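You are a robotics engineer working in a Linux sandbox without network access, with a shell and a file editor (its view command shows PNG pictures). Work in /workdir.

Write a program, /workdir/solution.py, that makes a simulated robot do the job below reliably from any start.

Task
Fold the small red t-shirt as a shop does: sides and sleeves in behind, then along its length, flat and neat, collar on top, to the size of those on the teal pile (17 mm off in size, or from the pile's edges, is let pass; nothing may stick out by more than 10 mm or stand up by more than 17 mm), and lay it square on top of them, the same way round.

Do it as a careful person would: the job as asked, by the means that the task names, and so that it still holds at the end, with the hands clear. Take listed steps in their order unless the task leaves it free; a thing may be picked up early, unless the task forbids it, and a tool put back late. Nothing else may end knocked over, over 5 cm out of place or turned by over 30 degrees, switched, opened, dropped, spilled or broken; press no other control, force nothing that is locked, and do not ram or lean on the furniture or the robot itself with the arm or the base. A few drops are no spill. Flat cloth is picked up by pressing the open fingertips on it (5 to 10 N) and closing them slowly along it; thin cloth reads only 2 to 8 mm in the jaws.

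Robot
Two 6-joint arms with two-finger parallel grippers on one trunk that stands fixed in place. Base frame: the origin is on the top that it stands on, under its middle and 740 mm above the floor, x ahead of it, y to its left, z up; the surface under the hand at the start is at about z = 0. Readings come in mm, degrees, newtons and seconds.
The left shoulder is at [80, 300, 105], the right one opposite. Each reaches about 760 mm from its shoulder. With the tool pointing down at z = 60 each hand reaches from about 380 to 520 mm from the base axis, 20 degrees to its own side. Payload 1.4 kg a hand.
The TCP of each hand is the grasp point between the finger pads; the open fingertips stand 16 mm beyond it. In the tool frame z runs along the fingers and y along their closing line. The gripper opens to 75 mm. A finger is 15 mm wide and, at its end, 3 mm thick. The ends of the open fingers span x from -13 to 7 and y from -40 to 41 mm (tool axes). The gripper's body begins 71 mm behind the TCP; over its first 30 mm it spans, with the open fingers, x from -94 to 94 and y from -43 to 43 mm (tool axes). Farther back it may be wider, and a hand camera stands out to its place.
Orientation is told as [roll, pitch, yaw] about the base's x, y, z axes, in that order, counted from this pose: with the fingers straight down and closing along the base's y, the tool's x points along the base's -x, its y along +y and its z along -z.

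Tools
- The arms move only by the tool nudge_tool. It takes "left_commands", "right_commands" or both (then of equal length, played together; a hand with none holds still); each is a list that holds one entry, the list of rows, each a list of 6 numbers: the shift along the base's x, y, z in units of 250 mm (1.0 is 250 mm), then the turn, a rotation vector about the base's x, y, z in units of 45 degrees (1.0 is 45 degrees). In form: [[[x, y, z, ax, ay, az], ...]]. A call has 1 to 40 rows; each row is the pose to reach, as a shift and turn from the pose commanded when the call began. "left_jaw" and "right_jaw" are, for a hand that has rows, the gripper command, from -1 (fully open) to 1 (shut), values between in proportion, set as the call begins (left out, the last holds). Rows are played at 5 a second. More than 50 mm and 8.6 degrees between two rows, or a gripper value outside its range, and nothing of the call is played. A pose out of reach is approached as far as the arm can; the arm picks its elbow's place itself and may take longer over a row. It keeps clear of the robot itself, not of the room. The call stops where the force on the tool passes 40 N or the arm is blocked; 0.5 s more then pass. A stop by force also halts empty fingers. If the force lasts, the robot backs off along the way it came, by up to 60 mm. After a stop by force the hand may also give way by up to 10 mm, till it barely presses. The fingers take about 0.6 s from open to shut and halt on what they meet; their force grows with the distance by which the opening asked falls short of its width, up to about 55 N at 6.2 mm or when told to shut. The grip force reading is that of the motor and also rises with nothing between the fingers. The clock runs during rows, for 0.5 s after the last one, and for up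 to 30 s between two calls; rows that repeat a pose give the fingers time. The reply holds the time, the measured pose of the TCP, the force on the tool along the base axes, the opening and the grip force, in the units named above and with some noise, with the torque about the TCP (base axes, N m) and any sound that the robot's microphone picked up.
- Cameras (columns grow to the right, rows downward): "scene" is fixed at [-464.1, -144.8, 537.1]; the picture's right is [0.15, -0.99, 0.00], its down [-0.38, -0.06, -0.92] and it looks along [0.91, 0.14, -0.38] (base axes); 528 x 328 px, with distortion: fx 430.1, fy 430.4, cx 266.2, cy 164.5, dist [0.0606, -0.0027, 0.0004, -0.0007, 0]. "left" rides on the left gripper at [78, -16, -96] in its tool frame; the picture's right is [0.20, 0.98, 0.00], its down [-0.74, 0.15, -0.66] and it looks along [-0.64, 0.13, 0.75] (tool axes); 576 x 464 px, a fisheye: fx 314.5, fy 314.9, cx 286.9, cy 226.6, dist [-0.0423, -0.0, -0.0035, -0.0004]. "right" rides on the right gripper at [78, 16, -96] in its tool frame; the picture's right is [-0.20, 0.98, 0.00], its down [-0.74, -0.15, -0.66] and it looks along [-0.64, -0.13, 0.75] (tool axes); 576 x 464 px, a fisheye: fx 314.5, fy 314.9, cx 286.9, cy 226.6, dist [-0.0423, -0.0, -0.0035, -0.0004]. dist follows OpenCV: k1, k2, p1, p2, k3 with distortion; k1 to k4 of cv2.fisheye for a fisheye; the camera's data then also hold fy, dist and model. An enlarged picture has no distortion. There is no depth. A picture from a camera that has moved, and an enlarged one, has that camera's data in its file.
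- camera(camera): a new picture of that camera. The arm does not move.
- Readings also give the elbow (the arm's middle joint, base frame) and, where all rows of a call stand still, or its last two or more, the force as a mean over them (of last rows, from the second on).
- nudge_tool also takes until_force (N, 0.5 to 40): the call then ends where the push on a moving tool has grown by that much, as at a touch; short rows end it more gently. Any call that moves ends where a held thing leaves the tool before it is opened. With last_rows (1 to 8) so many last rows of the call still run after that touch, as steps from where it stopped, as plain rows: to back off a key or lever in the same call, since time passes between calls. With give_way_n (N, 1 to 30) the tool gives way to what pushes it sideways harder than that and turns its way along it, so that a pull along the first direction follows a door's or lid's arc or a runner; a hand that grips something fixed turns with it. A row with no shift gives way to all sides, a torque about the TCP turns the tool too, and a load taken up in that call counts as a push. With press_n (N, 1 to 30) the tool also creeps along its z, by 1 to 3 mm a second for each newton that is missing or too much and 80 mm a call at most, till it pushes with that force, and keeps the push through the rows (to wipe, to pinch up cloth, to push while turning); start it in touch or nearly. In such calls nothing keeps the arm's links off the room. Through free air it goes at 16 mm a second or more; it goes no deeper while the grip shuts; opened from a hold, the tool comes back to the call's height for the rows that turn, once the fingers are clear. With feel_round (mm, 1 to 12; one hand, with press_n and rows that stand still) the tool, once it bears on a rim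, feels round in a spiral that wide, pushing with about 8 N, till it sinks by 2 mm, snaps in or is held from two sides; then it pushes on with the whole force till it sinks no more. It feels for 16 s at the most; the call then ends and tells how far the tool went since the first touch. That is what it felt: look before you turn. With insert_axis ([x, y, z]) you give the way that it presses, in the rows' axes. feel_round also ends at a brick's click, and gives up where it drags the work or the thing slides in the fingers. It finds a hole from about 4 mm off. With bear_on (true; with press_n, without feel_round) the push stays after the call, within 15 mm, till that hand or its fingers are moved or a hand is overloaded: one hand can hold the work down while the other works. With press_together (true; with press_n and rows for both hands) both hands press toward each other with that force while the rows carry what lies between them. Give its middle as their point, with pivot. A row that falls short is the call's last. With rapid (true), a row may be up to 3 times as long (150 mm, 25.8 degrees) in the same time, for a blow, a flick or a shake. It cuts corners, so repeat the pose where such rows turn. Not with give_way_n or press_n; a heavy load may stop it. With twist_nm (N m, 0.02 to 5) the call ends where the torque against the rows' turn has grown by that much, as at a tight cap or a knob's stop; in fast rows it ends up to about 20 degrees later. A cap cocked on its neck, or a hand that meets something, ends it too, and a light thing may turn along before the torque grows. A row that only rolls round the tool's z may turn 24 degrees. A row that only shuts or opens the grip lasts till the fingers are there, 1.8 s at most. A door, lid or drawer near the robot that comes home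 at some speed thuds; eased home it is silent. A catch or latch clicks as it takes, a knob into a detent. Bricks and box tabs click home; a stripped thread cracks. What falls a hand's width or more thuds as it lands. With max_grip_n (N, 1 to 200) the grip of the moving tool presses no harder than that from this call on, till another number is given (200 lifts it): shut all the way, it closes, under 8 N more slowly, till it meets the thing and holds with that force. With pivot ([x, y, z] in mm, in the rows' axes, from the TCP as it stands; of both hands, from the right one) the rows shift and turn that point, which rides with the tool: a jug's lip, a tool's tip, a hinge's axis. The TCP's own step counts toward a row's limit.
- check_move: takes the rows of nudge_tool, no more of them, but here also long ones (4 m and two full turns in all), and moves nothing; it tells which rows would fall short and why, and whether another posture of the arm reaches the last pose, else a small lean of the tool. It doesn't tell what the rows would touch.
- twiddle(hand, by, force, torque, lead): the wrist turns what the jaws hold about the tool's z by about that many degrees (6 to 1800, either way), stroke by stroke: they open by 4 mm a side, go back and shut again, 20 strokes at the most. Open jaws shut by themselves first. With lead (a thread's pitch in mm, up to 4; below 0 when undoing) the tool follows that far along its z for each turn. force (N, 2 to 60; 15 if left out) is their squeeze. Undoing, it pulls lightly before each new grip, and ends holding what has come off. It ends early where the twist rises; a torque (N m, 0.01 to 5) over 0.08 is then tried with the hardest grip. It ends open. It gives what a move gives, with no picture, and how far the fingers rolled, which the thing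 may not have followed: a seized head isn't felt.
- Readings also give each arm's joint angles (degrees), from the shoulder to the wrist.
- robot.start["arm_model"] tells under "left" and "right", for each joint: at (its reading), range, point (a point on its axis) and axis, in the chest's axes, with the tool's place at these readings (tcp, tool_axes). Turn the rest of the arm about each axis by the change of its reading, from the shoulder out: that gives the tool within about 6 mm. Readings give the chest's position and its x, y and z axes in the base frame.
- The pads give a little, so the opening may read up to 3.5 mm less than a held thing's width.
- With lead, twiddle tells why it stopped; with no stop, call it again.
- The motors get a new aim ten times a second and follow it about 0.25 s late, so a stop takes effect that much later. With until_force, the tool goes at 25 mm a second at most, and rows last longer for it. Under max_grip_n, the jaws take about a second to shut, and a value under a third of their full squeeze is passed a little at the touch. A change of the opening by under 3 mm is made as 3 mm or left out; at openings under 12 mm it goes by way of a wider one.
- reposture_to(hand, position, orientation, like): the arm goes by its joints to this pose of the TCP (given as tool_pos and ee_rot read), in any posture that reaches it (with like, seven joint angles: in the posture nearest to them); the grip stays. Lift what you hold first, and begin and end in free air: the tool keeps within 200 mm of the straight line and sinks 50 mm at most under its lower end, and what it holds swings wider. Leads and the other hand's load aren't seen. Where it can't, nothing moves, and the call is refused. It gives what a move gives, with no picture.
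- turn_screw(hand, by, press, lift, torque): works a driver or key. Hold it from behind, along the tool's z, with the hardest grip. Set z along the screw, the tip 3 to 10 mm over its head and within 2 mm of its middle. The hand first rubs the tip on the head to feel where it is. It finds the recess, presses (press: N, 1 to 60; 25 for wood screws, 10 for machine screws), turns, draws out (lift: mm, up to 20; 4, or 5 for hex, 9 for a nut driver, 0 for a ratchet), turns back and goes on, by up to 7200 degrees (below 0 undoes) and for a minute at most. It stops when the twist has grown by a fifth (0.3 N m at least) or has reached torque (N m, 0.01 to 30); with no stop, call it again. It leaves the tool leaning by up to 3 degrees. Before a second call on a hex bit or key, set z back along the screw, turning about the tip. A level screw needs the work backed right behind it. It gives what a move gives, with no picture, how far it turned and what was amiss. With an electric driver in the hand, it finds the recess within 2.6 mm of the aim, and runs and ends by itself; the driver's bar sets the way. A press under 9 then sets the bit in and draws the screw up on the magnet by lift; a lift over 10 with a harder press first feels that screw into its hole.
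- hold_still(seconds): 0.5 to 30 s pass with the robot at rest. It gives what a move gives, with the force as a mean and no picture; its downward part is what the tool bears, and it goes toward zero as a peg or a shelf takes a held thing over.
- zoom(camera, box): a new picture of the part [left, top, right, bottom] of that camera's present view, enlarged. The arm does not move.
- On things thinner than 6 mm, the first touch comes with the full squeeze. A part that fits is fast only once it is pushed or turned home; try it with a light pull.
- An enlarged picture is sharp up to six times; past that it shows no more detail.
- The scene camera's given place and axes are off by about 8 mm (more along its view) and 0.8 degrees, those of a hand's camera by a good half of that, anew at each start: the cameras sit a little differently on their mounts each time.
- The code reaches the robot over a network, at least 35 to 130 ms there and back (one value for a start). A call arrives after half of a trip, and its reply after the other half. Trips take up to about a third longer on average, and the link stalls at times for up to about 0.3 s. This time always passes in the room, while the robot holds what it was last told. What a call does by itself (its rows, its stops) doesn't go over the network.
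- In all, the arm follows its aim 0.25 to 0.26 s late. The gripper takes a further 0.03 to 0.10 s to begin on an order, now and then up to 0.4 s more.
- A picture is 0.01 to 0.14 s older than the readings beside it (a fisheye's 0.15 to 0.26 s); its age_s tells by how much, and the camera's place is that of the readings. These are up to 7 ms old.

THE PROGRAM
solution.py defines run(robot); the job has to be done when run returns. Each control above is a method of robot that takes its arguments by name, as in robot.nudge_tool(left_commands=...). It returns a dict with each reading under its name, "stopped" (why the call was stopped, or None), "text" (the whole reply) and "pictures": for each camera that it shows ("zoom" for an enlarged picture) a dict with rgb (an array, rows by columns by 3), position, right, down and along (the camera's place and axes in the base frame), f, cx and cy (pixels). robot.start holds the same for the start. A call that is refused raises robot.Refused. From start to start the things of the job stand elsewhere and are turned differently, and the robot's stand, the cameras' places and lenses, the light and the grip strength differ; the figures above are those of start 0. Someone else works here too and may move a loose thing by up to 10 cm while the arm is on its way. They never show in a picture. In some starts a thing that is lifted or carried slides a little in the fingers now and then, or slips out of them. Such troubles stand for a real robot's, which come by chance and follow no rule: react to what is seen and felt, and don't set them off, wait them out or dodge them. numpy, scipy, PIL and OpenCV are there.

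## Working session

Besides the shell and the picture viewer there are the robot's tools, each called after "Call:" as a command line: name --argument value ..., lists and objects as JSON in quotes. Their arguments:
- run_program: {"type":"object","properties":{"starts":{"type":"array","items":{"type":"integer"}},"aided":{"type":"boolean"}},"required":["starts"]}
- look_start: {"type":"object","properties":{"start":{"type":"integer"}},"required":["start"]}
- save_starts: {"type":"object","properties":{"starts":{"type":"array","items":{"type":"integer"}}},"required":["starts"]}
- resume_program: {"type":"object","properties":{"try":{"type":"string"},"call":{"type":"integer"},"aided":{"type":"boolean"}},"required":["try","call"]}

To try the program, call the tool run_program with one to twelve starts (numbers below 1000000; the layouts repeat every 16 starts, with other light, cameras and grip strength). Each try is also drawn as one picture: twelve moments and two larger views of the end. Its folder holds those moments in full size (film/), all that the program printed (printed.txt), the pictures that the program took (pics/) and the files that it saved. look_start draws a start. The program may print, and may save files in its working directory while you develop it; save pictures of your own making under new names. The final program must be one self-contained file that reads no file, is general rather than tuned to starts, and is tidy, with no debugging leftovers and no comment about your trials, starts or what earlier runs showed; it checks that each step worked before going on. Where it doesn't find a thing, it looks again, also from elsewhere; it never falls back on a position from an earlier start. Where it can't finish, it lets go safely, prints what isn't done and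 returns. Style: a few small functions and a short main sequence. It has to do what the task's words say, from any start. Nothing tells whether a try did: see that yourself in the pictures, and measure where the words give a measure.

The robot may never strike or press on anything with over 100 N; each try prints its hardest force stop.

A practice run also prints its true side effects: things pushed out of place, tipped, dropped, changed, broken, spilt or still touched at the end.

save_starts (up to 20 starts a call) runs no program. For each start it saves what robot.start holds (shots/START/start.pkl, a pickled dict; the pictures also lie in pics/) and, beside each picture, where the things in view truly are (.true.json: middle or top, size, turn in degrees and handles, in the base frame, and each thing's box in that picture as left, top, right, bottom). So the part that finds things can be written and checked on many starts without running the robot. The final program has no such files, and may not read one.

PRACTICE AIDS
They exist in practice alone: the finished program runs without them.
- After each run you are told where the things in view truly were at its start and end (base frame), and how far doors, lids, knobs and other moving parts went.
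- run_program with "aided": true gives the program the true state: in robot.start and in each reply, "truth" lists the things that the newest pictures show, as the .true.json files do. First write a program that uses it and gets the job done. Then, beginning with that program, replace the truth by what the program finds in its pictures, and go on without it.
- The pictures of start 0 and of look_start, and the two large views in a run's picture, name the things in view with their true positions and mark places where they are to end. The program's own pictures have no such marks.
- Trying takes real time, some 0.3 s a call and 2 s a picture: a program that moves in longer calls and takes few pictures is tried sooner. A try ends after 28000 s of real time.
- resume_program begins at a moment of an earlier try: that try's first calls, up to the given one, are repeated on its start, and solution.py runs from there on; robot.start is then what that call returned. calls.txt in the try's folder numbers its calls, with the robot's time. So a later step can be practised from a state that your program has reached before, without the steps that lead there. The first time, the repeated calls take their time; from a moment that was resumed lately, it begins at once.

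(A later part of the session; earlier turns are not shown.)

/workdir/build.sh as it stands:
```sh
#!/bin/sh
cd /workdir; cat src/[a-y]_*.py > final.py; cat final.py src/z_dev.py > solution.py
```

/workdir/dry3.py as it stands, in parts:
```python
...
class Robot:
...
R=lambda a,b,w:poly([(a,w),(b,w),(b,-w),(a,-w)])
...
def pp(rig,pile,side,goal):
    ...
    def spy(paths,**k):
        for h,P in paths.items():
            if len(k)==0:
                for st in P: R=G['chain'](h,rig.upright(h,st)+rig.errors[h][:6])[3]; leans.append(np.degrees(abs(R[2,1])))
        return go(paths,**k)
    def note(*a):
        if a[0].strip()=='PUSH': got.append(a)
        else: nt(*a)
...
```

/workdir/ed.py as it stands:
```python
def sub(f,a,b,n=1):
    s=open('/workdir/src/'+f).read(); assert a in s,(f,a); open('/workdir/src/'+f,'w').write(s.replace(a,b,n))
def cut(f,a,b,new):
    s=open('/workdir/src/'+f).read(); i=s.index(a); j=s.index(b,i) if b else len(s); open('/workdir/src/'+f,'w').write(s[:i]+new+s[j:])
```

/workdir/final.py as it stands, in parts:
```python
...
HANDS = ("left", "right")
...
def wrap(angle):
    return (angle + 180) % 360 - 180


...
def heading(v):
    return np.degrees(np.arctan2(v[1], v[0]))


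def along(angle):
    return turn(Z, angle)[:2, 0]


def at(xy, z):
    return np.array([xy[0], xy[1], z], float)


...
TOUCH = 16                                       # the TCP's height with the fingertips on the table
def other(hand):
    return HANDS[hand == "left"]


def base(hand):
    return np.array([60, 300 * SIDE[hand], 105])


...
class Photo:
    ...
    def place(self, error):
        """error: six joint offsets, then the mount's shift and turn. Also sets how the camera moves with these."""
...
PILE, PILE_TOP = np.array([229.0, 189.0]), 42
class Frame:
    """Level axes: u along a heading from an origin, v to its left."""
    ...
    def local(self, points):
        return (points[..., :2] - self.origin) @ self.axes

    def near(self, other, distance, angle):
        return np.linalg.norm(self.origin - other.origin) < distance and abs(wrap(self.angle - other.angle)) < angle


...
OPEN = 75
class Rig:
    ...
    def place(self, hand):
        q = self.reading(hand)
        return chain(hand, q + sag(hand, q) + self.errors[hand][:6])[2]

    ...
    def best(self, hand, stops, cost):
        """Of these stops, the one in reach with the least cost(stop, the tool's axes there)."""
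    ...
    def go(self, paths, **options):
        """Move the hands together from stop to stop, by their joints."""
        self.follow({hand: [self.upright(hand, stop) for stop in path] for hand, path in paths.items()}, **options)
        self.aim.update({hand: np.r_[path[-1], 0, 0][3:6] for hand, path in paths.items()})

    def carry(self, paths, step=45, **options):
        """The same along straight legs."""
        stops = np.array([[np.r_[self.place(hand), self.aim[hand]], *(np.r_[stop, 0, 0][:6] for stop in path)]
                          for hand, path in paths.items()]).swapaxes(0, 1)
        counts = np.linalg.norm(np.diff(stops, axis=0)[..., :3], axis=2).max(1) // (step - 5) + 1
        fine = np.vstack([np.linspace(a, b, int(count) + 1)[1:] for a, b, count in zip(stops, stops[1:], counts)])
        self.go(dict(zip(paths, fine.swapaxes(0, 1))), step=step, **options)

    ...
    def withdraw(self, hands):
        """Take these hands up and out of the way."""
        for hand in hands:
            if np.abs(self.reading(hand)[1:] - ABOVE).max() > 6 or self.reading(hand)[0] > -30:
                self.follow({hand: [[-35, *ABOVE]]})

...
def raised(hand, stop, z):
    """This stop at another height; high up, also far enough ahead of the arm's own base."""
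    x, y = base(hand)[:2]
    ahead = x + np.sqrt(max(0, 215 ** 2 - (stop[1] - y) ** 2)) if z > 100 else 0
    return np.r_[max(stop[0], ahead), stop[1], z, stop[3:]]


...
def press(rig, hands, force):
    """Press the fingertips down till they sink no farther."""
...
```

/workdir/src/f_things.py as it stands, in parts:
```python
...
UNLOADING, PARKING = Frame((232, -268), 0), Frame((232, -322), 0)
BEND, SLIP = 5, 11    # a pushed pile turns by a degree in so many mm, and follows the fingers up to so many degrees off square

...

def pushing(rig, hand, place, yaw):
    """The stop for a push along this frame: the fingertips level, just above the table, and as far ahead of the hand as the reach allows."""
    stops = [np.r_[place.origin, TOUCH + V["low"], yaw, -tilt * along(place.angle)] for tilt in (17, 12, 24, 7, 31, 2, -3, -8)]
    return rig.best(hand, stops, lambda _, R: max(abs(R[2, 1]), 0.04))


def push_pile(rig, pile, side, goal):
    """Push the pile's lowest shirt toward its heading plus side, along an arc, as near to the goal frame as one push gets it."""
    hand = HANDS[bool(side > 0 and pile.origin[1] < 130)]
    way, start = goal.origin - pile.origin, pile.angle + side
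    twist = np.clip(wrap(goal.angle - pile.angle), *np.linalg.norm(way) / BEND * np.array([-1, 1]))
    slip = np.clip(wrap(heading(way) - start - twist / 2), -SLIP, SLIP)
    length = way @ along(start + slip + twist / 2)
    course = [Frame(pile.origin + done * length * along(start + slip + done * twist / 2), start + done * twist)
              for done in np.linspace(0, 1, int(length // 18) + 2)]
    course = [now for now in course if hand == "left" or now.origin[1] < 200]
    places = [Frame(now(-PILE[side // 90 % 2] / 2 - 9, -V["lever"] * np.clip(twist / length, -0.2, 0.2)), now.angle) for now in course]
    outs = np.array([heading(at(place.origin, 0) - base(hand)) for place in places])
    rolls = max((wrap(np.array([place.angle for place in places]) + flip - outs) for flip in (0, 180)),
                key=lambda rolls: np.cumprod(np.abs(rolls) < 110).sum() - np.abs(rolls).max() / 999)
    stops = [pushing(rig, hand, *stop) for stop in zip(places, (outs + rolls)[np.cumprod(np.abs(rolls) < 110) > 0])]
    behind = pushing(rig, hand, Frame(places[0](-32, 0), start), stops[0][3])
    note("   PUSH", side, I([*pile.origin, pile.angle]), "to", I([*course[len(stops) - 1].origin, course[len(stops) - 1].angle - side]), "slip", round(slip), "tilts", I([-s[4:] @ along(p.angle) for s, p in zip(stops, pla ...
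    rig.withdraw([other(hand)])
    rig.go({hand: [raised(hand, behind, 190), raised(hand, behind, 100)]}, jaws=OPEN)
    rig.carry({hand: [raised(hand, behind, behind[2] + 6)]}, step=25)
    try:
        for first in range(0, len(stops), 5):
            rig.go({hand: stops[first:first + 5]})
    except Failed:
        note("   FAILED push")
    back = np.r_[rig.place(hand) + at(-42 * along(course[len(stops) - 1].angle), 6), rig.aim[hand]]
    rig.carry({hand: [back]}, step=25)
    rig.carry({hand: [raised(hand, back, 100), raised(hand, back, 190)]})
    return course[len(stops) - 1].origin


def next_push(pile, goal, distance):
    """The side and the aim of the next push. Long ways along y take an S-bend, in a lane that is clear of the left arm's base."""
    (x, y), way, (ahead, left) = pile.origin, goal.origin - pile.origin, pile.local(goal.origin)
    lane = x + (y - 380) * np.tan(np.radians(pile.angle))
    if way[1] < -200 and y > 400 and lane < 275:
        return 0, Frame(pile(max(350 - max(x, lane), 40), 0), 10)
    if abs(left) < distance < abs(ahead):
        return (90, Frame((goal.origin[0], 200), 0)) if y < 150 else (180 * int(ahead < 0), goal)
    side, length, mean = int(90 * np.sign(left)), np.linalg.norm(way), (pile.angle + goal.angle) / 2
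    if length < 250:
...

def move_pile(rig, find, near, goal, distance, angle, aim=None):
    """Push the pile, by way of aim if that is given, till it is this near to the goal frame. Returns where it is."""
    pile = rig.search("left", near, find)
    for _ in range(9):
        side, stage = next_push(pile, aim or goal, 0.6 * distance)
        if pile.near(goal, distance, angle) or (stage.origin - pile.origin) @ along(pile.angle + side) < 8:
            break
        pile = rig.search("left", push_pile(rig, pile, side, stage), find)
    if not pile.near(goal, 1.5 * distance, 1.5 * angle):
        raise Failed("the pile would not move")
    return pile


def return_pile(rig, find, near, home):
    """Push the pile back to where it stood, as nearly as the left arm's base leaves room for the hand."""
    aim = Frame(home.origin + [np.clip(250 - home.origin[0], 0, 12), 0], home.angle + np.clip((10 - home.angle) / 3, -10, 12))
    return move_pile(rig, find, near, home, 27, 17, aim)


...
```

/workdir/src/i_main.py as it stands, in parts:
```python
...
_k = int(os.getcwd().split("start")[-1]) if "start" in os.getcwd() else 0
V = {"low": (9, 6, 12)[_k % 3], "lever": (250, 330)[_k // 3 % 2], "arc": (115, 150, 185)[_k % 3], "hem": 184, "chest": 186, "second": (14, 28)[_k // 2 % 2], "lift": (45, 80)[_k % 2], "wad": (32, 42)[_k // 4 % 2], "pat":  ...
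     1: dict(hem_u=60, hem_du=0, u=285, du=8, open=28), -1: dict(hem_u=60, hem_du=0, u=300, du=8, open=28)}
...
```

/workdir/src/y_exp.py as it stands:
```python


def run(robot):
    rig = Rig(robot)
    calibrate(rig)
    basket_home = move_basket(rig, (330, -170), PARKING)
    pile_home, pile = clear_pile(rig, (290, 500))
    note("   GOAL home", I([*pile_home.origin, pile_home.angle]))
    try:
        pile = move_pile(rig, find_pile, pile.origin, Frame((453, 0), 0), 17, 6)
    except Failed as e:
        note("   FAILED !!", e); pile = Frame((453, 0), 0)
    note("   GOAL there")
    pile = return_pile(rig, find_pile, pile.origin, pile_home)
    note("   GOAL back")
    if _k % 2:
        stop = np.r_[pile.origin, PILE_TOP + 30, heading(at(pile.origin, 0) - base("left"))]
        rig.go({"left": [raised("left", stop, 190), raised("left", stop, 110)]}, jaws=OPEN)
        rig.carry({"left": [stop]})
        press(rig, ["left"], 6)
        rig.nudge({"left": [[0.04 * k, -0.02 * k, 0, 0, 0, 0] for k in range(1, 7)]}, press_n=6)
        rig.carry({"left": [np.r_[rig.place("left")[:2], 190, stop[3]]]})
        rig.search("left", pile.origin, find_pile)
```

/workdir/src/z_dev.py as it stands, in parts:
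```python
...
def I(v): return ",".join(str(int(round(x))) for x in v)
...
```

View /workdir/v/a.png

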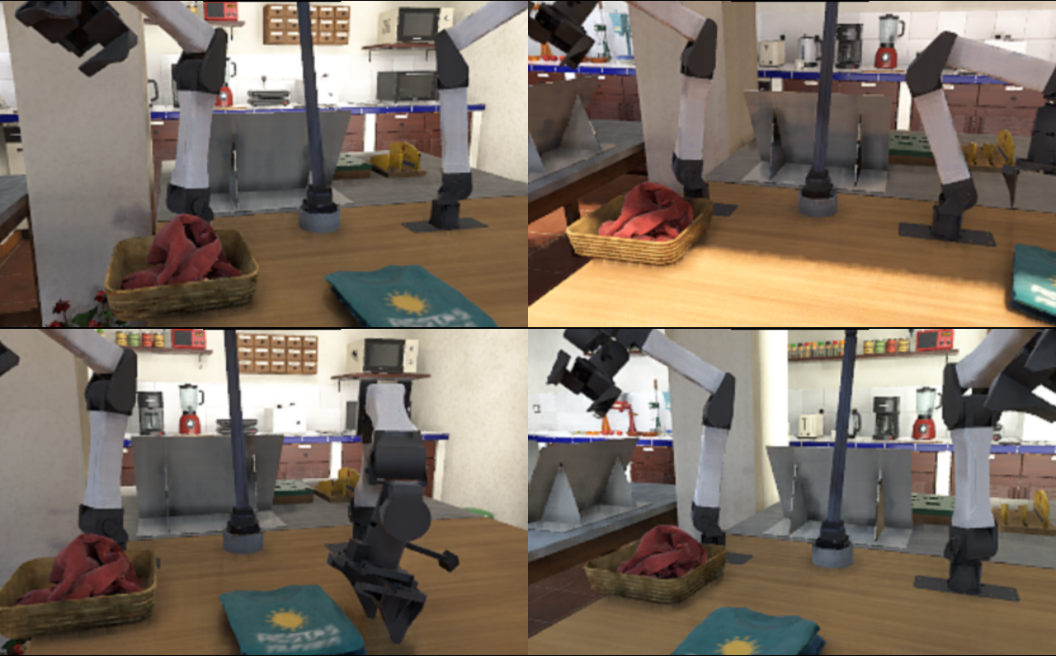

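```bash
cd /workdir
cat > /tmp/e1.py <<'E'
from ed import *
cut('f_things.py','def pushing','def move_pile','''def push_pile(rig, pile, side, goal):
    """Push the pile toward its heading plus side, along an arc, as near to the goal frame as one push gets it.

    The open fingertips wipe along the table, so that they meet the lowest shirt. Their camera side is steep
    and goes ahead where the wrist allows; their slanted back needs the hand tilted away from the pile.
    """
    hand = HANDS[bool(side > 0 and pile.origin[1] < 130)]
    way, start = goal.origin - pile.origin, pile.angle + side
    twist = np.clip(wrap(goal.angle - pile.angle), *np.linalg.norm(way) / BEND * np.array([-1, 1]))
    length = way @ along(start + twist / 2) + 8
    course = [Frame(pile.origin + done * length * along(start + done * twist / 2), start + done * twist)
              for done in np.linspace(0, 1, int(length // 18) + 2)]
    course = [now for now in course if hand == "left" or now.origin[1] < 190]
    spots = [now(-PILE[side // 90 % 2] / 2 - 9, -V["lever"] * np.clip(twist / length, -0.2, 0.2)) for now in course]
    outs = np.array([heading(at(spot, 0) - base(hand)) for spot in spots])
    rolls = wrap(np.array([now.angle for now in course]) + 180 - outs)
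    tilts = V["tilts"]
    if np.abs(rolls[:3]).max() > 117:
        rolls, tilts = wrap(rolls + 180), (29, 22, 15, 8, 0)
    count = np.cumprod(np.abs(rolls) < 121).sum()

    def stop(spot, yaw, now):
        return rig.best(hand, [np.r_[spot, TOUCH, yaw, -tilt * along(now.angle)] for tilt in tilts], lambda _, R: max(abs(R[2, 1]), 0.06))

    stops = list(map(stop, spots[:count], outs + rolls, course))
    behind = stop(spots[0] - 32 * along(start), stops[0][3], course[0])
    note("   PUSH", side, I([*pile.origin, pile.angle]), "to", I([*course[count - 1].origin, wrap(course[count - 1].angle - side)]), "roll", I([rolls[0], rolls[count - 1]]), "tilts", I([-s[4:] @ along(p.angle) for s, p in zip(stops, course)][::4]))
    rig.withdraw([other(hand)])
    rig.go({hand: [raised(hand, behind, 190), raised(hand, behind, 100)]}, jaws=OPEN)
    rig.carry({hand: [raised(hand, behind, TOUCH + 12)]}, step=25)
    press(rig, [hand], V["wipe"])
    try:
        rig.go({hand: stops}, step=V["pace"], press_n=V["wipe"])
    except Failed:
        note("   FAILED push")
    back = np.r_[rig.place(hand)[:2] - 50 * along(course[count - 1].angle), TOUCH + 16, stops[-1][3:]]
    rig.carry({hand: [back]}, step=25)
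    rig.carry({hand: [raised(hand, back, 100), raised(hand, back, 190)]})
    return course[count - 1].origin


def next_push(pile, goal, distance):
    """The side and the aim of the next push. Long ways along y take an S-bend, in a lane that is clear of the left arm's base."""
    x, y = pile.origin
    lane = x + (y - 380) * np.tan(np.radians(pile.angle))
    if y > 400 and goal.origin[1] < 200 and lane < 275:
        return 0, Frame(pile(max(350 - max(x, lane), 40), 0), 10)
    if goal.origin[1] > y + 70 and goal.angle < 6 and goal.origin[0] < 320:
        goal = Frame(goal(345 - goal.origin[0], 0), max(goal.angle, -3))
    way, (ahead, left) = goal.origin - pile.origin, pile.local(goal.origin)
    if abs(ahead) > max(distance, 1.5 * abs(left)):
        return (90, Frame(pile(0, 200), 0)) if y < 150 else (180 * int(ahead < 0), goal)
    side, length = int(90 * np.sign(left)), np.linalg.norm(way)
    if length < 150:
        return side, goal
    middle = 2 * wrap(heading(way) - side) - (pile.angle + goal.angle) / 2
    middle = goal.angle + np.clip(middle - goal.angle, -length / 2 / BEND, length / 2 / BEND)
    return side, Frame(pile.origin + length / 2 * along(side + (pile.angle + middle) / 2), middle)


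''')
sub('f_things.py','''BEND, SLIP = 5, 11    # a pushed pile turns by a degree in so many mm, and follows the fingers up to so many degrees off square''','''BEND = 5    # a pushed pile turns by a degree in so many mm''')
sub('f_things.py','''    aim = Frame(home.origin + [np.clip(250 - home.origin[0], 0, 12), 0], home.angle + np.clip((10 - home.angle) / 3, -10, 12))
    return move_pile(rig, find, near, home, 27, 17, aim)''','''    return move_pile(rig, find, near, home, 25, 18, Frame(home.origin, home.angle + np.clip(20 - home.angle, -12, 12)))''')
sub('f_things.py','''Push the pile back to where it stood, as nearly as the left arm's base leaves room for the hand.''','''Push the pile back to where it stood, turned a little the way that suits the wrist.''')
sub('i_main.py','"low": (9, 6, 12)[_k % 3], "lever": (250, 330)[_k // 3 % 2],','"wipe": (2, 4)[_k % 2], "pace": (20, 12)[_k // 2 % 2], "lever": 270, "tilts": ((0, -7, 7, -14), (8, 0, -7, -14))[_k // 4 % 2],')
cut('y_exp.py','    if _k % 2:',None,'')
s=open('/workdir/dry3.py').read().replace("if len(k)==0:","if 'press_n' in k:"); open('/workdir/dry3.py','w').write(s)
E
PYTHONPATH=. python3 /tmp/e1.py; ./build.sh
for l in 0 1 2 3 4 5 6 7 8 9 10 11 12 13 14 15; do (echo "L$l"; PILE=1 python3 dry3.py 8 $l | grep -v '!!low\|pole' | uniq | cut -c5-150) > /tmp/d$l.txt & [ $((l%2)) = 1 ] && wait; done; cat /tmp/d{1,4,8,12,15}.txt; grep -l 'EXC\|FAILED\|limit\|gap' /tmp/d*.txt; cat /tmp/d{0,2,3,5,6,7,9,10,11,13,14}.txt | grep -v 'side [0-4]$'; for l in 0 2 3 5 6 7 9 10 11 13 14; do echo $l $(wc -l < /tmp/d$l.txt) $(tail -1 /tmp/d$l.txt); done
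```

```text
L1
 90 290,379,-29 to 322,466,-12 roll -110,-112 tilts 0,0 side 1
 -90 322,466,-12 to 355,254,29 roll 28,114 tilts 0,0,0,0 side 1
 -90 355,254,29 to 386,198,28 roll 108,120 tilts 0,0 side 1
 -90 386,198,28 to 432,96,21 roll -61,-53 tilts 29,29 side 1
 -90 432,96,21 to 453,-8,1 roll -56,-64 tilts 29,29 side 1
 90 453,-8,1 to 392,184,34 roll -112,-101 tilts 0,7,0,0 side 21
 90 392,184,34 to 350,276,15 roll -23,-48 tilts 0,0 side 1
 90 350,276,15 to 340,371,-3 roll -48,-85 tilts 0,0 side 1
 180 340,371,-3 to 282,379,-13 roll -6,-14 tilts 0,0 side 0
L4
 0 213,532,-24 to 298,509,-7 roll 71,116 tilts 0,0 side 1
 -90 298,509,-7 to 359,259,35 roll 26,119 tilts 0,0,0,0 side 1
 -90 359,259,35 to 409,176,26 roll 112,120 tilts 0,0 side 1
 -90 409,176,26 to 444,83,15 roll -61,-59 tilts 29,29 side 1
 -90 444,83,15 to 456,-8,0 roll -60,-65 tilts 29,29 side 1
 90 456,-8,0 to 426,176,18 roll -114,-114 tilts 0,0,7 side 12
 90 426,176,18 to 367,343,21 roll -43,-60 tilts 0,0,0 side 1
 90 367,343,21 to 344,430,8 roll -57,-87 tilts 0,0 side 1
 90 344,430,8 to 340,512,-3 roll -87,-118 tilts 0,0 side 1
 180 340,512,-3 to 205,530,-12 roll -28,-48 tilts 0,0,0 side 1
L8
 -90 214,612,18 to 361,309,34 roll 33,103 tilts 0,0,0,0,0 side 1
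 -90 361,309,34 to 433,156,16 roll 101,112 tilts 0,0,0 side 1
 -90 433,156,16 to 450,71,7 roll 112,114 tilts 0,0 side 1
 -90 450,71,7 to 455,-8,0 roll 114,116 tilts 0,0 side 1
 90 455,-8,0 to 422,187,19 roll -114,-115 tilts 0,0,0 side 12
 90 422,187,19 to 316,407,33 roll -44,-62 tilts 0,0,0,0 side 1
 90 316,407,33 to 255,513,26 roll -59,-90 tilts 0,0 side 1
 90 255,513,26 to 216,604,21 roll -91,-117 tilts 0,0 side 1
L12
 0 245,495,-27 to 320,468,-12 roll 77,120 tilts 0,0 side 1
 -90 320,468,-12 to 353,255,30 roll 27,114 tilts 0,0,0,0 side 1
 -90 353,255,30 to 385,199,29 roll 109,120 tilts 0,0 side 1
 -90 385,199,29 to 433,97,21 roll -61,-53 tilts 29,29 side 1
 -90 433,97,21 to 453,-8,1 roll -56,-64 tilts 29,29 side 1
 90 453,-8,1 to 419,174,20 roll -113,-112 tilts 0,0,7 side 12
 90 419,174,20 to 363,325,21 roll -41,-57 tilts 0,0,0 side 1
 90 363,325,21 to 339,477,-3 roll -53,-111 tilts 0,0,0 side 1
 180 339,477,-3 to 237,493,-15 roll -22,-39 tilts 0,0 side 0
L15
 -90 363,583,-12 to 393,282,24 roll 25,100 tilts 0,0,0,0,0 side 3
 -90 393,282,24 to 440,137,12 roll 99,110 tilts 0,0,0 side 1
 -90 440,137,12 to 455,-8,0 roll 111,116 tilts 0,0,0 side 1
 90 455,-8,0 to 444,145,9 roll -115,-121 tilts 0,0,7 side 5
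 90 444,145,9 to 393,370,16 roll -49,-70 tilts 0,0,0,0 side 3
 90 393,370,16 to 369,483,8 roll -68,-96 tilts 0,0 side 1
 90 369,483,8 to 362,575,1 roll -96,-120 tilts 0,0 side 1
L0
 90 455,-8,0 to 426,181,17 roll -114,-115 tilts 0,0,7 side 12
L2
 90 456,-8,0 to 423,181,20 roll -114,-113 tilts 0,0,7 side 12
L3
 90 455,-8,0 to 430,181,15 roll -114,-117 tilts 0,0,7 side 10
L5
 90 455,-8,0 to 427,186,17 roll -114,-116 tilts 0,0,7 side 13
L6
L7
 90 455,-8,0 to 423,176,20 roll -114,-112 tilts 0,0,7 side 12
L9
 90 451,-9,2 to 416,177,19 roll -112,-114 tilts 0,0,7 side 10
L10
 90 455,-8,0 to 441,152,10 roll -115,-121 tilts 0,0,7 side 5
L11
 90 455,-8,0 to 428,187,16 roll -114,-117 tilts 0,0,7 side 13
L13
 90 456,-8,0 to 428,180,17 roll -114,-116 tilts 0,0,7 side 12
L14
 90 445,-9,0 to 409,182,21 roll -114,-112 tilts 0,0,7 side 12
0 8 90 290,479,25 to 251,573,20 roll -82,-109 tilts 0,0 side 1
2 8 90 287,453,26 to 250,539,20 roll -76,-103 tilts 0,0 side 1
3 7 90 392,323,15 to 374,462,0 roll -61,-102 tilts 0,0,0 side 1
5 8 90 333,452,16 to 314,537,9 roll -83,-109 tilts 0,0 side 1
6 8 90 396,524,15 to 364,625,20 roll -94,-103 tilts 0,0 side 1
7 10 180 342,482,-3 to 221,490,-5 roll -26,-37 tilts 0,0 side 0
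9 10 180 341,487,-3 to 285,495,-13 roll -21,-33 tilts 0,0 side 0
10 8 90 378,426,11 to 364,511,7 roll -83,-102 tilts 0,0 side 1
11 8 90 311,476,22 to 279,566,18 roll -83,-106 tilts 0,0 side 1
13 7 90 375,336,20 to 340,489,6 roll -58,-101 tilts 0,0,0 side 1
14 13 90 336,472,-6 to 341,504,-11 roll 66,53 tilts 29 side 1
```

```bash
cd /workdir; cat > /tmp/e1.py <<'E'
from ed import *
sub('f_things.py','pile.origin[1] < 130)]','pile.origin[1] < 105)]')
sub('f_things.py','now.origin[1] < 190]','now.origin[1] < 150]')
sub('f_things.py','''    if y > 400 and goal.origin[1] < 200 and lane < 275:
        return 0, Frame(pile(max(350 - max(x, lane), 40), 0), 10)
''','''    if y > 400 and goal.origin[1] < 200 and max(lane, x + (y - 500) / 2) < 325:
        return 0, Frame(pile(max(385 - max(x, lane), 40), 0), 10)
    if y > goal.origin[1] + 220:
        goal = Frame(goal(0, 110), goal.angle)
''')
sub('f_things.py','return move_pile(rig, find, near, home, 25, 18, Frame(home.origin, home.angle + np.clip(20 - home.angle, -12, 12)))','return move_pile(rig, find, near, home, 27, 21, Frame(home.origin, home.angle + np.clip(20 - home.angle, -12, 14)))')
sub('f_things.py','pile.near(goal, 1.5 * distance, 1.5 * angle)','pile.near(goal, distance + 13, angle + 4)')
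E
PYTHONPATH=. python3 /tmp/e1.py; ./build.sh
for l in 0 1 2 3 4 5 6 7 8 9 10 11 12 13 14 15; do (echo "    L$l"; PILE=1 python3 dry3.py 8 $l | grep -v '!!low\|pole' | uniq | cut -c5-150) > /tmp/d$l.txt & [ $((l%2)) = 1 ] && wait; done; cat /tmp/d{1,4,14}.txt; grep -l 'EXC\|FAILED\|limit\|gap' /tmp/d*.txt; cat /tmp/d{0,2,3,5,6,7,8,9,10,11,12,13,15}.txt | grep -v 'side [0-5]$'|grep -v L; for l in 0 2 3 5 6 7 8 9 10 11 12 13 15; do echo $l $(wc -l < /tmp/d$l.txt) $(tail -1 /tmp/d$l.txt); done
```

```text
    L1
 90 290,379,-29 to 322,466,-12 roll -110,-112 tilts 0,0 side 1
 0 322,466,-12 to 392,459,1 roll -60,-27 tilts 29,29 side 1
 -90 392,459,1 to 425,277,19 roll 50,97 tilts 0,0,0 side 1
 -90 425,277,19 to 448,187,10 roll 96,101 tilts 0,0 side 1
 -90 448,187,10 to 455,86,-2 roll 101,103 tilts 0,0 side 1
 -90 455,86,-2 to 453,-8,0 roll 104,118 tilts 0,0 side 1
 90 453,-8,0 to 419,140,26 roll -113,-104 tilts 0,0,7 side 15
 90 419,140,26 to 369,256,21 roll -31,-46 tilts 0,0,0 side 2
 90 369,256,21 to 349,374,-1 roll -41,-84 tilts 0,0 side 1
 180 349,374,-1 to 282,382,-13 roll -4,-14 tilts 0,0 side 0
    L4
 0 213,532,-24 to 296,509,-7 roll 71,115 tilts 0,0 side 1
 0 296,509,-7 to 392,511,10 roll -66,-23 tilts 29,29 side 1
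 -90 392,511,10 to 433,304,12 roll 55,86 tilts 0,0,0,0 side 1
 -90 433,304,12 to 449,200,6 roll 85,95 tilts 0,0 side 1
 -90 449,200,6 to 454,92,-1 roll 95,103 tilts 0,0 side 1
 -90 454,92,-1 to 453,-8,0 roll 104,118 tilts 0,0 side 1
 90 453,-8,0 to 434,144,14 roll -114,-115 tilts 0,0,7 side 7
 90 434,144,14 to 373,330,23 roll -44,-58 tilts 0,0,0 side 3
 90 373,330,23 to 346,425,9 roll -53,-85 tilts 0,0 side 1
 90 346,425,9 to 341,517,-3 roll -85,-119 tilts 0,0 side 1
 180 341,517,-3 to 205,532,-10 roll -29,-47 tilts 0,0,0 side 1
    L14
 -90 344,495,-25 to 326,292,15 roll 17,82 tilts 0,0,0,0 side 1
 -90 326,292,15 to 364,180,22 roll 83,119 tilts 0,0 side 1
 -90 364,180,22 to 403,79,20 roll -63,-49 tilts 29,29 side 1
 -90 403,79,20 to 421,-14,1 roll -54,-62 tilts 29,29 side 1
 90 421,-14,1 to 419,142,0 roll 64,47 tilts 29,29,29 side 1
 -90 419,142,0 to 419,-8,0 roll 99,120 tilts 0,0,0 side 1
 90 419,-8,0 to 419,148,0 roll 62,46 tilts 29,29,29 side 1
 -90 419,148,0 to 423,98,9 roll 99,119 tilts 0 side 1
 -90 423,98,9 to 431,-10,0 roll 114,118 tilts 0,0 side 1
 90 431,-10,0 to 411,147,15 roll -115,-116 tilts 0,0,7 side 4
 90 411,147,15 to 355,324,20 roll -42,-58 tilts 0,0,0 side 1
 90 355,324,20 to 337,416,3 roll -53,-89 tilts 0,0 side 1
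 90 337,416,3 to 340,486,-8 roll -89,-120 tilts 0,0 side 1
 90 456,-8,0 to 436,147,14 roll -114,-115 tilts 0,0,7 side 7
 90 454,-8,0 to 432,147,16 roll -114,-114 tilts 0,0,0 side 7
 90 455,-8,0 to 439,147,12 roll -114,-118 tilts 0,0,7 side 7
 90 454,-8,0 to 432,145,16 roll -114,-113 tilts 0,0,0 side 7
 90 455,-8,0 to 438,134,14 roll -114,-115 tilts 0,0,7 side 7
 90 453,-8,0 to 431,143,17 roll -114,-113 tilts 0,0,0 side 7
 90 454,-8,0 to 436,146,13 roll -114,-117 tilts 0,0,7 side 7
0 9 90 294,471,25 to 251,573,20 roll -80,-109 tilts 0,0 side 1
2 10 90 290,445,26 to 250,539,20 roll -74,-103 tilts 0,0 side 1
3 8 90 399,307,16 to 374,462,2 roll -58,-99 tilts 0,0,0 side 1
5 9 90 338,440,17 to 314,537,11 roll -80,-106 tilts 0,0 side 1
6 9 90 400,511,15 to 364,625,20 roll -92,-103 tilts 0,0 side 1
7 12 180 343,486,-3 to 221,492,-3 roll -27,-36 tilts 0,0 side 0
8 10 90 261,501,27 to 216,604,21 roll -87,-118 tilts 0,0 side 1
9 15 180 342,489,-3 to 286,497,-12 roll -22,-33 tilts 0,0 side 0
10 9 90 381,422,12 to 364,511,9 roll -81,-100 tilts 0,0 side 1
11 10 90 319,464,23 to 279,566,20 roll -80,-104 tilts 0,0 side 1
12 12 180 341,480,-3 to 237,495,-13 roll -23,-39 tilts 0,0 side 0
13 9 90 356,407,14 to 340,489,8 roll -76,-99 tilts 0,0 side 1
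15 9 90 372,479,9 to 361,591,2 roll -94,-121 tilts 0,0 side 1
```

```bash
cd /workdir; cat > /tmp/e1.py <<'E'
from ed import *
sub('f_things.py','max(lane, x + (y - 500) / 2) < 325','lane + 0.6 * max(y - 520, 0) < 325')
sub('f_things.py','''    twist = np.clip(wrap(goal.angle - pile.angle), *np.linalg.norm(way) / BEND * np.array([-1, 1]))
''','''    most = np.linalg.norm(way) / BEND[hand]
    twist = np.clip(wrap(goal.angle - pile.angle), -most, most)
''')
sub('f_things.py','-length / 2 / BEND, length / 2 / BEND','-length / 2 / BEND["left"], length / 2 / BEND["left"]')
sub('f_things.py','BEND = 5 ','BEND = {"left": 5, "right": 9} ')
E
PYTHONPATH=. python3 /tmp/e1.py; ./build.sh
for l in 1 9 13 14; do (echo "    L$l"; PILE=1 python3 dry3.py 8 $l | grep -v '!!low\|pole' | uniq | cut -c5-50) > /tmp/d$l.txt & [ $((l%2)) = 1 ] && wait; done; wait; paste /tmp/d{1,9,13,14}.txt | sed 's/roll[^\t]*//g'
```

```text
    L1	    L9	    L13	    L14
 90 290,379,-29 to 322,466,-12 	 0 293,492,-26 to 339,474,-17 	 -90 342,481,-6 to 389,285,33 	 0 344,495,-25 to 374,483,-20 
 0 322,466,-12 to 392,459,1 	 0 339,474,-17 to 392,462,-8 	 -90 389,285,33 to 433,194,19 	 -90 374,483,-20 to 371,286,18 
 -90 392,459,1 to 425,277,19 	 -90 392,462,-8 to 417,277,24 	 -90 433,194,19 to 452,90,2 	 -90 371,286,18 to 405,186,19 
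 -90 425,277,19 to 448,187,10 	 -90 417,277,24 to 446,188,12 	 -90 452,90,2 to 454,-8,0 	 -90 405,186,19 to 439,88,19 
 -90 448,187,10 to 455,86,-2 	 -90 446,188,12 to 455,87,-2 	 90 454,-8,0 to 436,146,13 	 -90 439,88,19 to 456,-8,1 
 -90 455,86,-2 to 453,-8,0 	 -90 455,87,-2 to 454,-8,0 	 90 436,146,13 to 383,320,21 	 90 456,-8,1 to 429,149,18 
 90 453,-8,0 to 432,141,16 	 90 454,-8,0 to 432,146,16 	 90 383,320,21 to 356,407,14 	 90 429,149,18 to 362,323,24 
 90 432,141,16 to 391,263,21 	 90 432,146,16 to 371,317,23 	 90 356,407,14 to 340,489,8 	 90 362,323,24 to 337,414,7 
 90 391,263,21 to 372,378,-2 	 90 371,317,23 to 346,405,9 		 90 337,414,7 to 337,485,-6 
 180 372,378,-2 to 284,391,-15 	 90 346,405,9 to 342,489,-3 		
	 180 342,489,-3 to 286,497,-12 		
```

Call:
run_program --starts '[80,81,83,84,86,87,88,89,92,93,94,95]' --aided true

```text
start 80: the program ran to its end; ended at 300 s after 180 calls; force stops 0; side effects: none; picture: runs/034_start80/film.png
truly, at the start (base frame, mm): small red t-shirt middle [280.0, -151.0, 43.0], its own corners (two of the hem, then the upper outer ends) [[295.0, -118.0, 8.0], [293.0, -178.0, 7.0], [319.0, -238.0, 7.0], [232.0, -107.0, 7.0]], the middle of its top edge [279.0, -184.0, 59.0], 17% lying open; shallow washing basket middle [285.0, -160.0, 28.0], turned 98.0 degrees; folded teal t-shirt middle [255.0, 566.0, 31.0], turned 121.0 degrees; folded teal t-shirt middle [253.0, 577.0, 10.0], turned 118.0 degrees
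truly, at the end (base frame, mm): small red t-shirt middle [220.0, -328.0, 40.0], its own corners (two of the hem, then the upper outer ends) [[241.0, -295.0, 8.0], [231.0, -354.0, 7.0], [248.0, -416.0, 7.0], [180.0, -274.0, 7.0]], the middle of its top edge [212.0, -367.0, 46.0], 18% lying open; folded teal t-shirt middle [262.0, 568.0, 31.0], turned 105.0 degrees; folded teal t-shirt middle [264.0, 566.0, 10.0], turned 105.0 degrees; shallow washing basket middle [225.0, -334.0, 28.0], turned 90.0 degrees

start 81: the program ran to its end; ended at 468 s after 278 calls; force stops 1, the hardest at 40 N; side effects: tee pile was pushed out of place; tee pile was pushed out of place; picture: runs/034_start81/film.png
truly, at the start (base frame, mm): small red t-shirt middle [274.0, -257.0, 43.0], its own corners (two of the hem, then the upper outer ends) [[289.0, -225.0, 8.0], [288.0, -284.0, 7.0], [314.0, -344.0, 7.0], [226.0, -214.0, 7.0]], the middle of its top edge [274.0, -291.0, 59.0], 16% lying open; folded teal t-shirt middle [290.0, 379.0, 31.0], turned 61.0 degrees; shallow washing basket middle [279.0, -267.0, 28.0], turned 99.0 degrees; folded teal t-shirt middle [297.0, 381.0, 10.0], turned 59.0 degrees
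truly, at the end (base frame, mm): small red t-shirt middle [244.0, -317.0, 40.0], its own corners (two of the hem, then the upper outer ends) [[265.0, -284.0, 8.0], [256.0, -343.0, 7.0], [273.0, -405.0, 7.0], [204.0, -264.0, 7.0]], the middle of its top edge [237.0, -355.0, 47.0], 18% lying open; folded teal t-shirt middle [376.0, 305.0, 31.0], turned 95.0 degrees; shallow washing basket middle [250.0, -324.0, 28.0], turned 91.0 degrees; folded teal t-shirt middle [458.0, 311.0, 10.0], turned 89.0 degrees
EXC Failed('find_pile sees nothing')

start 83: the program ran to its end; ended at 432 s after 246 calls; force stops 0; side effects: none; picture: runs/034_start83/film.png
truly, at the start (base frame, mm): small red t-shirt middle [306.0, -200.0, 43.0], its own corners (two of the hem, then the upper outer ends) [[335.0, -179.0, 8.0], [305.0, -231.0, 7.0], [299.0, -295.0, 7.0], [285.0, -138.0, 7.0]], the middle of its top edge [290.0, -229.0, 59.0], 17% lying open; shallow washing basket middle [306.0, -211.0, 28.0], turned 70.0 degrees; folded teal t-shirt middle [376.0, 454.0, 31.0], turned 78.0 degrees; folded teal t-shirt middle [379.0, 466.0, 10.0], turned 76.0 degrees
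truly, at the end (base frame, mm): small red t-shirt middle [226.0, -322.0, 40.0], its own corners (two of the hem, then the upper outer ends) [[248.0, -288.0, 8.0], [238.0, -347.0, 7.0], [255.0, -410.0, 7.0], [186.0, -268.0, 7.0]], the middle of its top edge [218.0, -360.0, 45.0], 18% lying open; folded teal t-shirt middle [406.0, 442.0, 31.0], turned 88.0 degrees; shallow washing basket middle [232.0, -328.0, 28.0], turned 91.0 degrees; folded teal t-shirt middle [405.0, 443.0, 10.0], turned 88.0 degrees

start 84: the program ran to its end; ended at 450 s after 267 calls; force stops 2, the hardest at 40 N; side effects: none; picture: runs/034_start84/film.png
truly, at the start (base frame, mm): small red t-shirt middle [298.0, -172.0, 43.0], its own corners (two of the hem, then the upper outer ends) [[300.0, -136.0, 8.0], [321.0, -192.0, 7.0], [368.0, -238.0, 7.0], [237.0, -150.0, 7.0]], the middle of its top edge [311.0, -203.0, 59.0], 16% lying open; shallow washing basket middle [307.0, -179.0, 28.0], turned 121.0 degrees; folded teal t-shirt middle [213.0, 532.0, 31.0], turned 66.0 degrees; folded teal t-shirt middle [219.0, 534.0, 10.0], turned 63.0 degrees
truly, at the end (base frame, mm): small red t-shirt middle [221.0, -318.0, 40.0], its own corners (two of the hem, then the upper outer ends) [[243.0, -285.0, 8.0], [232.0, -343.0, 7.0], [248.0, -406.0, 7.0], [182.0, -263.0, 7.0]], the middle of its top edge [212.0, -356.0, 45.0], 18% lying open; folded teal t-shirt middle [235.0, 521.0, 31.0], turned 82.0 degrees; shallow washing basket middle [226.0, -324.0, 28.0], turned 90.0 degrees

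start 86: the program ran to its end; ended at 328 s after 179 calls; force stops 0; side effects: none; picture: runs/034_start86/film.png
truly, at the start (base frame, mm): small red t-shirt middle [339.0, -100.0, 43.0], its own corners (two of the hem, then the upper outer ends) [[369.0, -81.0, 8.0], [337.0, -131.0, 7.0], [328.0, -195.0, 7.0], [321.0, -38.0, 7.0]], the middle of its top edge [322.0, -129.0, 59.0], 16% lying open; shallow washing basket middle [339.0, -111.0, 28.0], turned 67.0 degrees; folded teal t-shirt middle [366.0, 617.0, 31.0], turned 105.0 degrees; folded teal t-shirt middle [363.0, 619.0, 10.0], turned 103.0 degrees
truly, at the end (base frame, mm): small red t-shirt middle [214.0, -326.0, 41.0], its own corners (two of the hem, then the upper outer ends) [[235.0, -293.0, 8.0], [226.0, -353.0, 7.0], [245.0, -415.0, 7.0], [173.0, -275.0, 7.0]], the middle of its top edge [207.0, -363.0, 51.0], 18% lying open; shallow washing basket middle [220.0, -334.0, 28.0], turned 92.0 degrees; folded teal t-shirt middle [366.0, 612.0, 31.0], turned 105.0 degrees

start 87: the program ran to its end; ended at 473 s after 268 calls; force stops 0; side effects: none; picture: runs/034_start87/film.png
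truly, at the start (base frame, mm): small red t-shirt middle [333.0, -99.0, 43.0], its own corners (two of the hem, then the upper outer ends) [[338.0, -63.0, 8.0], [355.0, -120.0, 7.0], [398.0, -169.0, 7.0], [274.0, -72.0, 7.0]], the middle of its top edge [344.0, -130.0, 59.0], 17% lying open; shallow washing basket middle [341.0, -106.0, 28.0], turned 116.0 degrees; folded teal t-shirt middle [229.0, 484.0, 31.0], turned 73.0 degrees; folded teal t-shirt middle [234.0, 491.0, 10.0], turned 70.0 degrees
truly, at the end (base frame, mm): small red t-shirt middle [228.0, -325.0, 40.0], its own corners (two of the hem, then the upper outer ends) [[251.0, -291.0, 8.0], [239.0, -350.0, 7.0], [253.0, -413.0, 7.0], [191.0, -268.0, 7.0]], the middle of its top edge [219.0, -364.0, 43.0], 18% lying open; folded teal t-shirt middle [252.0, 480.0, 31.0], turned 85.0 degrees; folded teal t-shirt middle [249.0, 488.0, 10.0], turned 85.0 degrees; shallow washing basket middle [234.0, -330.0, 28.0], turned 88.0 degrees

start 88: the program ran to its end; ended at 539 s after 315 calls; force stops 0; side effects: tee pile was pushed out of place; picture: runs/034_start88/film.png
truly, at the start (base frame, mm): small red t-shirt middle [308.0, -176.0, 43.0], its own corners (two of the hem, then the upper outer ends) [[308.0, -140.0, 8.0], [333.0, -194.0, 7.0], [382.0, -236.0, 7.0], [246.0, -158.0, 7.0]], the middle of its top edge [323.0, -206.0, 59.0], 17% lying open; shallow washing basket middle [317.0, -182.0, 28.0], turned 125.0 degrees; folded teal t-shirt middle [214.0, 612.0, 31.0], turned 108.0 degrees; folded teal t-shirt middle [212.0, 617.0, 10.0], turned 105.0 degrees
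truly, at the end (base frame, mm): small red t-shirt middle [207.0, -334.0, 40.0], its own corners (two of the hem, then the upper outer ends) [[233.0, -303.0, 8.0], [216.0, -360.0, 7.0], [224.0, -424.0, 7.0], [175.0, -275.0, 7.0]], the middle of its top edge [195.0, -370.0, 46.0], 18% lying open; folded teal t-shirt middle [242.0, 637.0, 31.0], turned -167.0 degrees; shallow washing basket middle [212.0, -341.0, 28.0], turned 83.0 degrees; folded teal t-shirt middle [250.0, 630.0, 10.0], turned -165.0 degrees

start 89: the program ran to its end; ended at 329 s after 214 calls; force stops 1, the hardest at 40 N; side effects: tee pile was pushed out of place; tee pile is still touched; picture: runs/034_start89/film.png
truly, at the start (base frame, mm): small red t-shirt middle [389.0, -157.0, 43.0], its own corners (two of the hem, then the upper outer ends) [[412.0, -130.0, 8.0], [395.0, -187.0, 7.0], [404.0, -251.0, 7.0], [354.0, -102.0, 7.0]], the middle of its top edge [380.0, -189.0, 59.0], 17% lying open; shallow washing basket middle [391.0, -168.0, 28.0], turned 83.0 degrees; folded teal t-shirt middle [293.0, 492.0, 31.0], turned 64.0 degrees; folded teal t-shirt middle [300.0, 494.0, 10.0], turned 61.0 degrees
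truly, at the end (base frame, mm): small red t-shirt middle [226.0, -321.0, 40.0], its own corners (two of the hem, then the upper outer ends) [[248.0, -287.0, 8.0], [238.0, -346.0, 7.0], [253.0, -409.0, 7.0], [187.0, -266.0, 7.0]], the middle of its top edge [218.0, -359.0, 45.0], 18% lying open; folded teal t-shirt middle [422.0, 252.0, 10.0], turned 120.0 degrees; folded teal t-shirt middle [428.0, 255.0, 31.0], turned 120.0 degrees; shallow washing basket middle [232.0, -327.0, 28.0], turned 90.0 degrees
EXC Failed('the left arm stopped short of [549. 137.  38.]')

start 92: the program ran to its end; ended at 391 s after 232 calls; force stops 0; side effects: none; picture: runs/034_start92/film.png
truly, at the start (base frame, mm): small red t-shirt middle [346.0, -98.0, 43.0], its own corners (two of the hem, then the upper outer ends) [[362.0, -66.0, 8.0], [359.0, -126.0, 7.0], [382.0, -186.0, 7.0], [299.0, -53.0, 7.0]], the middle of its top edge [344.0, -131.0, 59.0], 16% lying open; shallow washing basket middle [350.0, -107.0, 28.0], turned 97.0 degrees; folded teal t-shirt middle [245.0, 495.0, 31.0], turned 63.0 degrees; folded teal t-shirt middle [252.0, 497.0, 10.0], turned 60.0 degrees
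truly, at the end (base frame, mm): small red t-shirt middle [212.0, -330.0, 39.0], its own corners (two of the hem, then the upper outer ends) [[235.0, -296.0, 8.0], [223.0, -355.0, 7.0], [237.0, -418.0, 7.0], [175.0, -273.0, 7.0]], the middle of its top edge [203.0, -370.0, 42.0], 18% lying open; folded teal t-shirt middle [270.0, 490.0, 31.0], turned 79.0 degrees; folded teal t-shirt middle [267.0, 502.0, 10.0], turned 79.0 degrees; shallow washing basket middle [218.0, -336.0, 28.0], turned 88.0 degrees

start 93: the program ran to its end; ended at 389 s after 226 calls; force stops 0; side effects: none; picture: runs/034_start93/film.png
truly, at the start (base frame, mm): small red t-shirt middle [347.0, -228.0, 43.0], its own corners (two of the hem, then the upper outer ends) [[378.0, -211.0, 8.0], [343.0, -259.0, 7.0], [329.0, -322.0, 7.0], [333.0, -165.0, 7.0]], the middle of its top edge [328.0, -256.0, 59.0], 17% lying open; shallow washing basket middle [346.0, -239.0, 28.0], turned 63.0 degrees; folded teal t-shirt middle [342.0, 481.0, 31.0], turned 84.0 degrees; folded teal t-shirt middle [344.0, 495.0, 10.0], turned 82.0 degrees
truly, at the end (base frame, mm): small red t-shirt middle [202.0, -329.0, 40.0], its own corners (two of the hem, then the upper outer ends) [[225.0, -297.0, 8.0], [214.0, -355.0, 7.0], [229.0, -418.0, 7.0], [164.0, -275.0, 7.0]], the middle of its top edge [193.0, -367.0, 46.0], 18% lying open; folded teal t-shirt middle [372.0, 475.0, 10.0], turned 95.0 degrees; folded teal t-shirt middle [370.0, 476.0, 31.0], turned 95.0 degrees; shallow washing basket middle [208.0, -336.0, 28.0], turned 89.0 degrees
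EXC Failed('the left arm stopped short of [583. 523.  33.]')

start 94: the program ran to its end; ended at 404 s after 235 calls; force stops 1, the hardest at 40 N; side effects: none; picture: runs/034_start94/film.png
truly, at the start (base frame, mm): small red t-shirt middle [306.0, -117.0, 43.0], its own corners (two of the hem, then the upper outer ends) [[322.0, -85.0, 8.0], [320.0, -144.0, 7.0], [344.0, -204.0, 7.0], [258.0, -73.0, 7.0]], the middle of its top edge [305.0, -150.0, 59.0], 17% lying open; shallow washing basket middle [311.0, -126.0, 28.0], turned 98.0 degrees; folded teal t-shirt middle [344.0, 495.0, 31.0], turned 65.0 degrees; folded teal t-shirt middle [351.0, 497.0, 10.0], turned 62.0 degrees
truly, at the end (base frame, mm): small red t-shirt middle [240.0, -322.0, 40.0], its own corners (two of the hem, then the upper outer ends) [[261.0, -288.0, 8.0], [252.0, -347.0, 7.0], [269.0, -410.0, 7.0], [200.0, -268.0, 7.0]], the middle of its top edge [233.0, -360.0, 46.0], 18% lying open; folded teal t-shirt middle [371.0, 490.0, 31.0], turned 81.0 degrees; shallow washing basket middle [246.0, -328.0, 28.0], turned 91.0 degrees; folded teal t-shirt middle [368.0, 499.0, 10.0], turned 81.0 degrees

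start 95: the program ran to its end; ended at 317 s after 180 calls; force stops 0; side effects: none; picture: runs/034_start95/film.png
truly, at the start (base frame, mm): small red t-shirt middle [385.0, -186.0, 43.0], its own corners (two of the hem, then the upper outer ends) [[389.0, -151.0, 8.0], [407.0, -208.0, 7.0], [450.0, -255.0, 7.0], [325.0, -161.0, 7.0]], the middle of its top edge [395.0, -218.0, 59.0], 17% lying open; shallow washing basket middle [393.0, -193.0, 28.0], turned 118.0 degrees; folded teal t-shirt middle [363.0, 583.0, 31.0], turned 78.0 degrees; folded teal t-shirt middle [366.0, 594.0, 10.0], turned 75.0 degrees
truly, at the end (base frame, mm): small red t-shirt middle [232.0, -323.0, 40.0], its own corners (two of the hem, then the upper outer ends) [[255.0, -290.0, 8.0], [243.0, -349.0, 7.0], [257.0, -412.0, 7.0], [195.0, -267.0, 7.0]], the middle of its top edge [223.0, -360.0, 47.0], 17% lying open; shallow washing basket middle [238.0, -329.0, 28.0], turned 88.0 degrees; folded teal t-shirt middle [389.0, 580.0, 31.0], turned 95.0 degrees; folded teal t-shirt middle [389.0, 580.0, 10.0], turned 95.0 degrees
```

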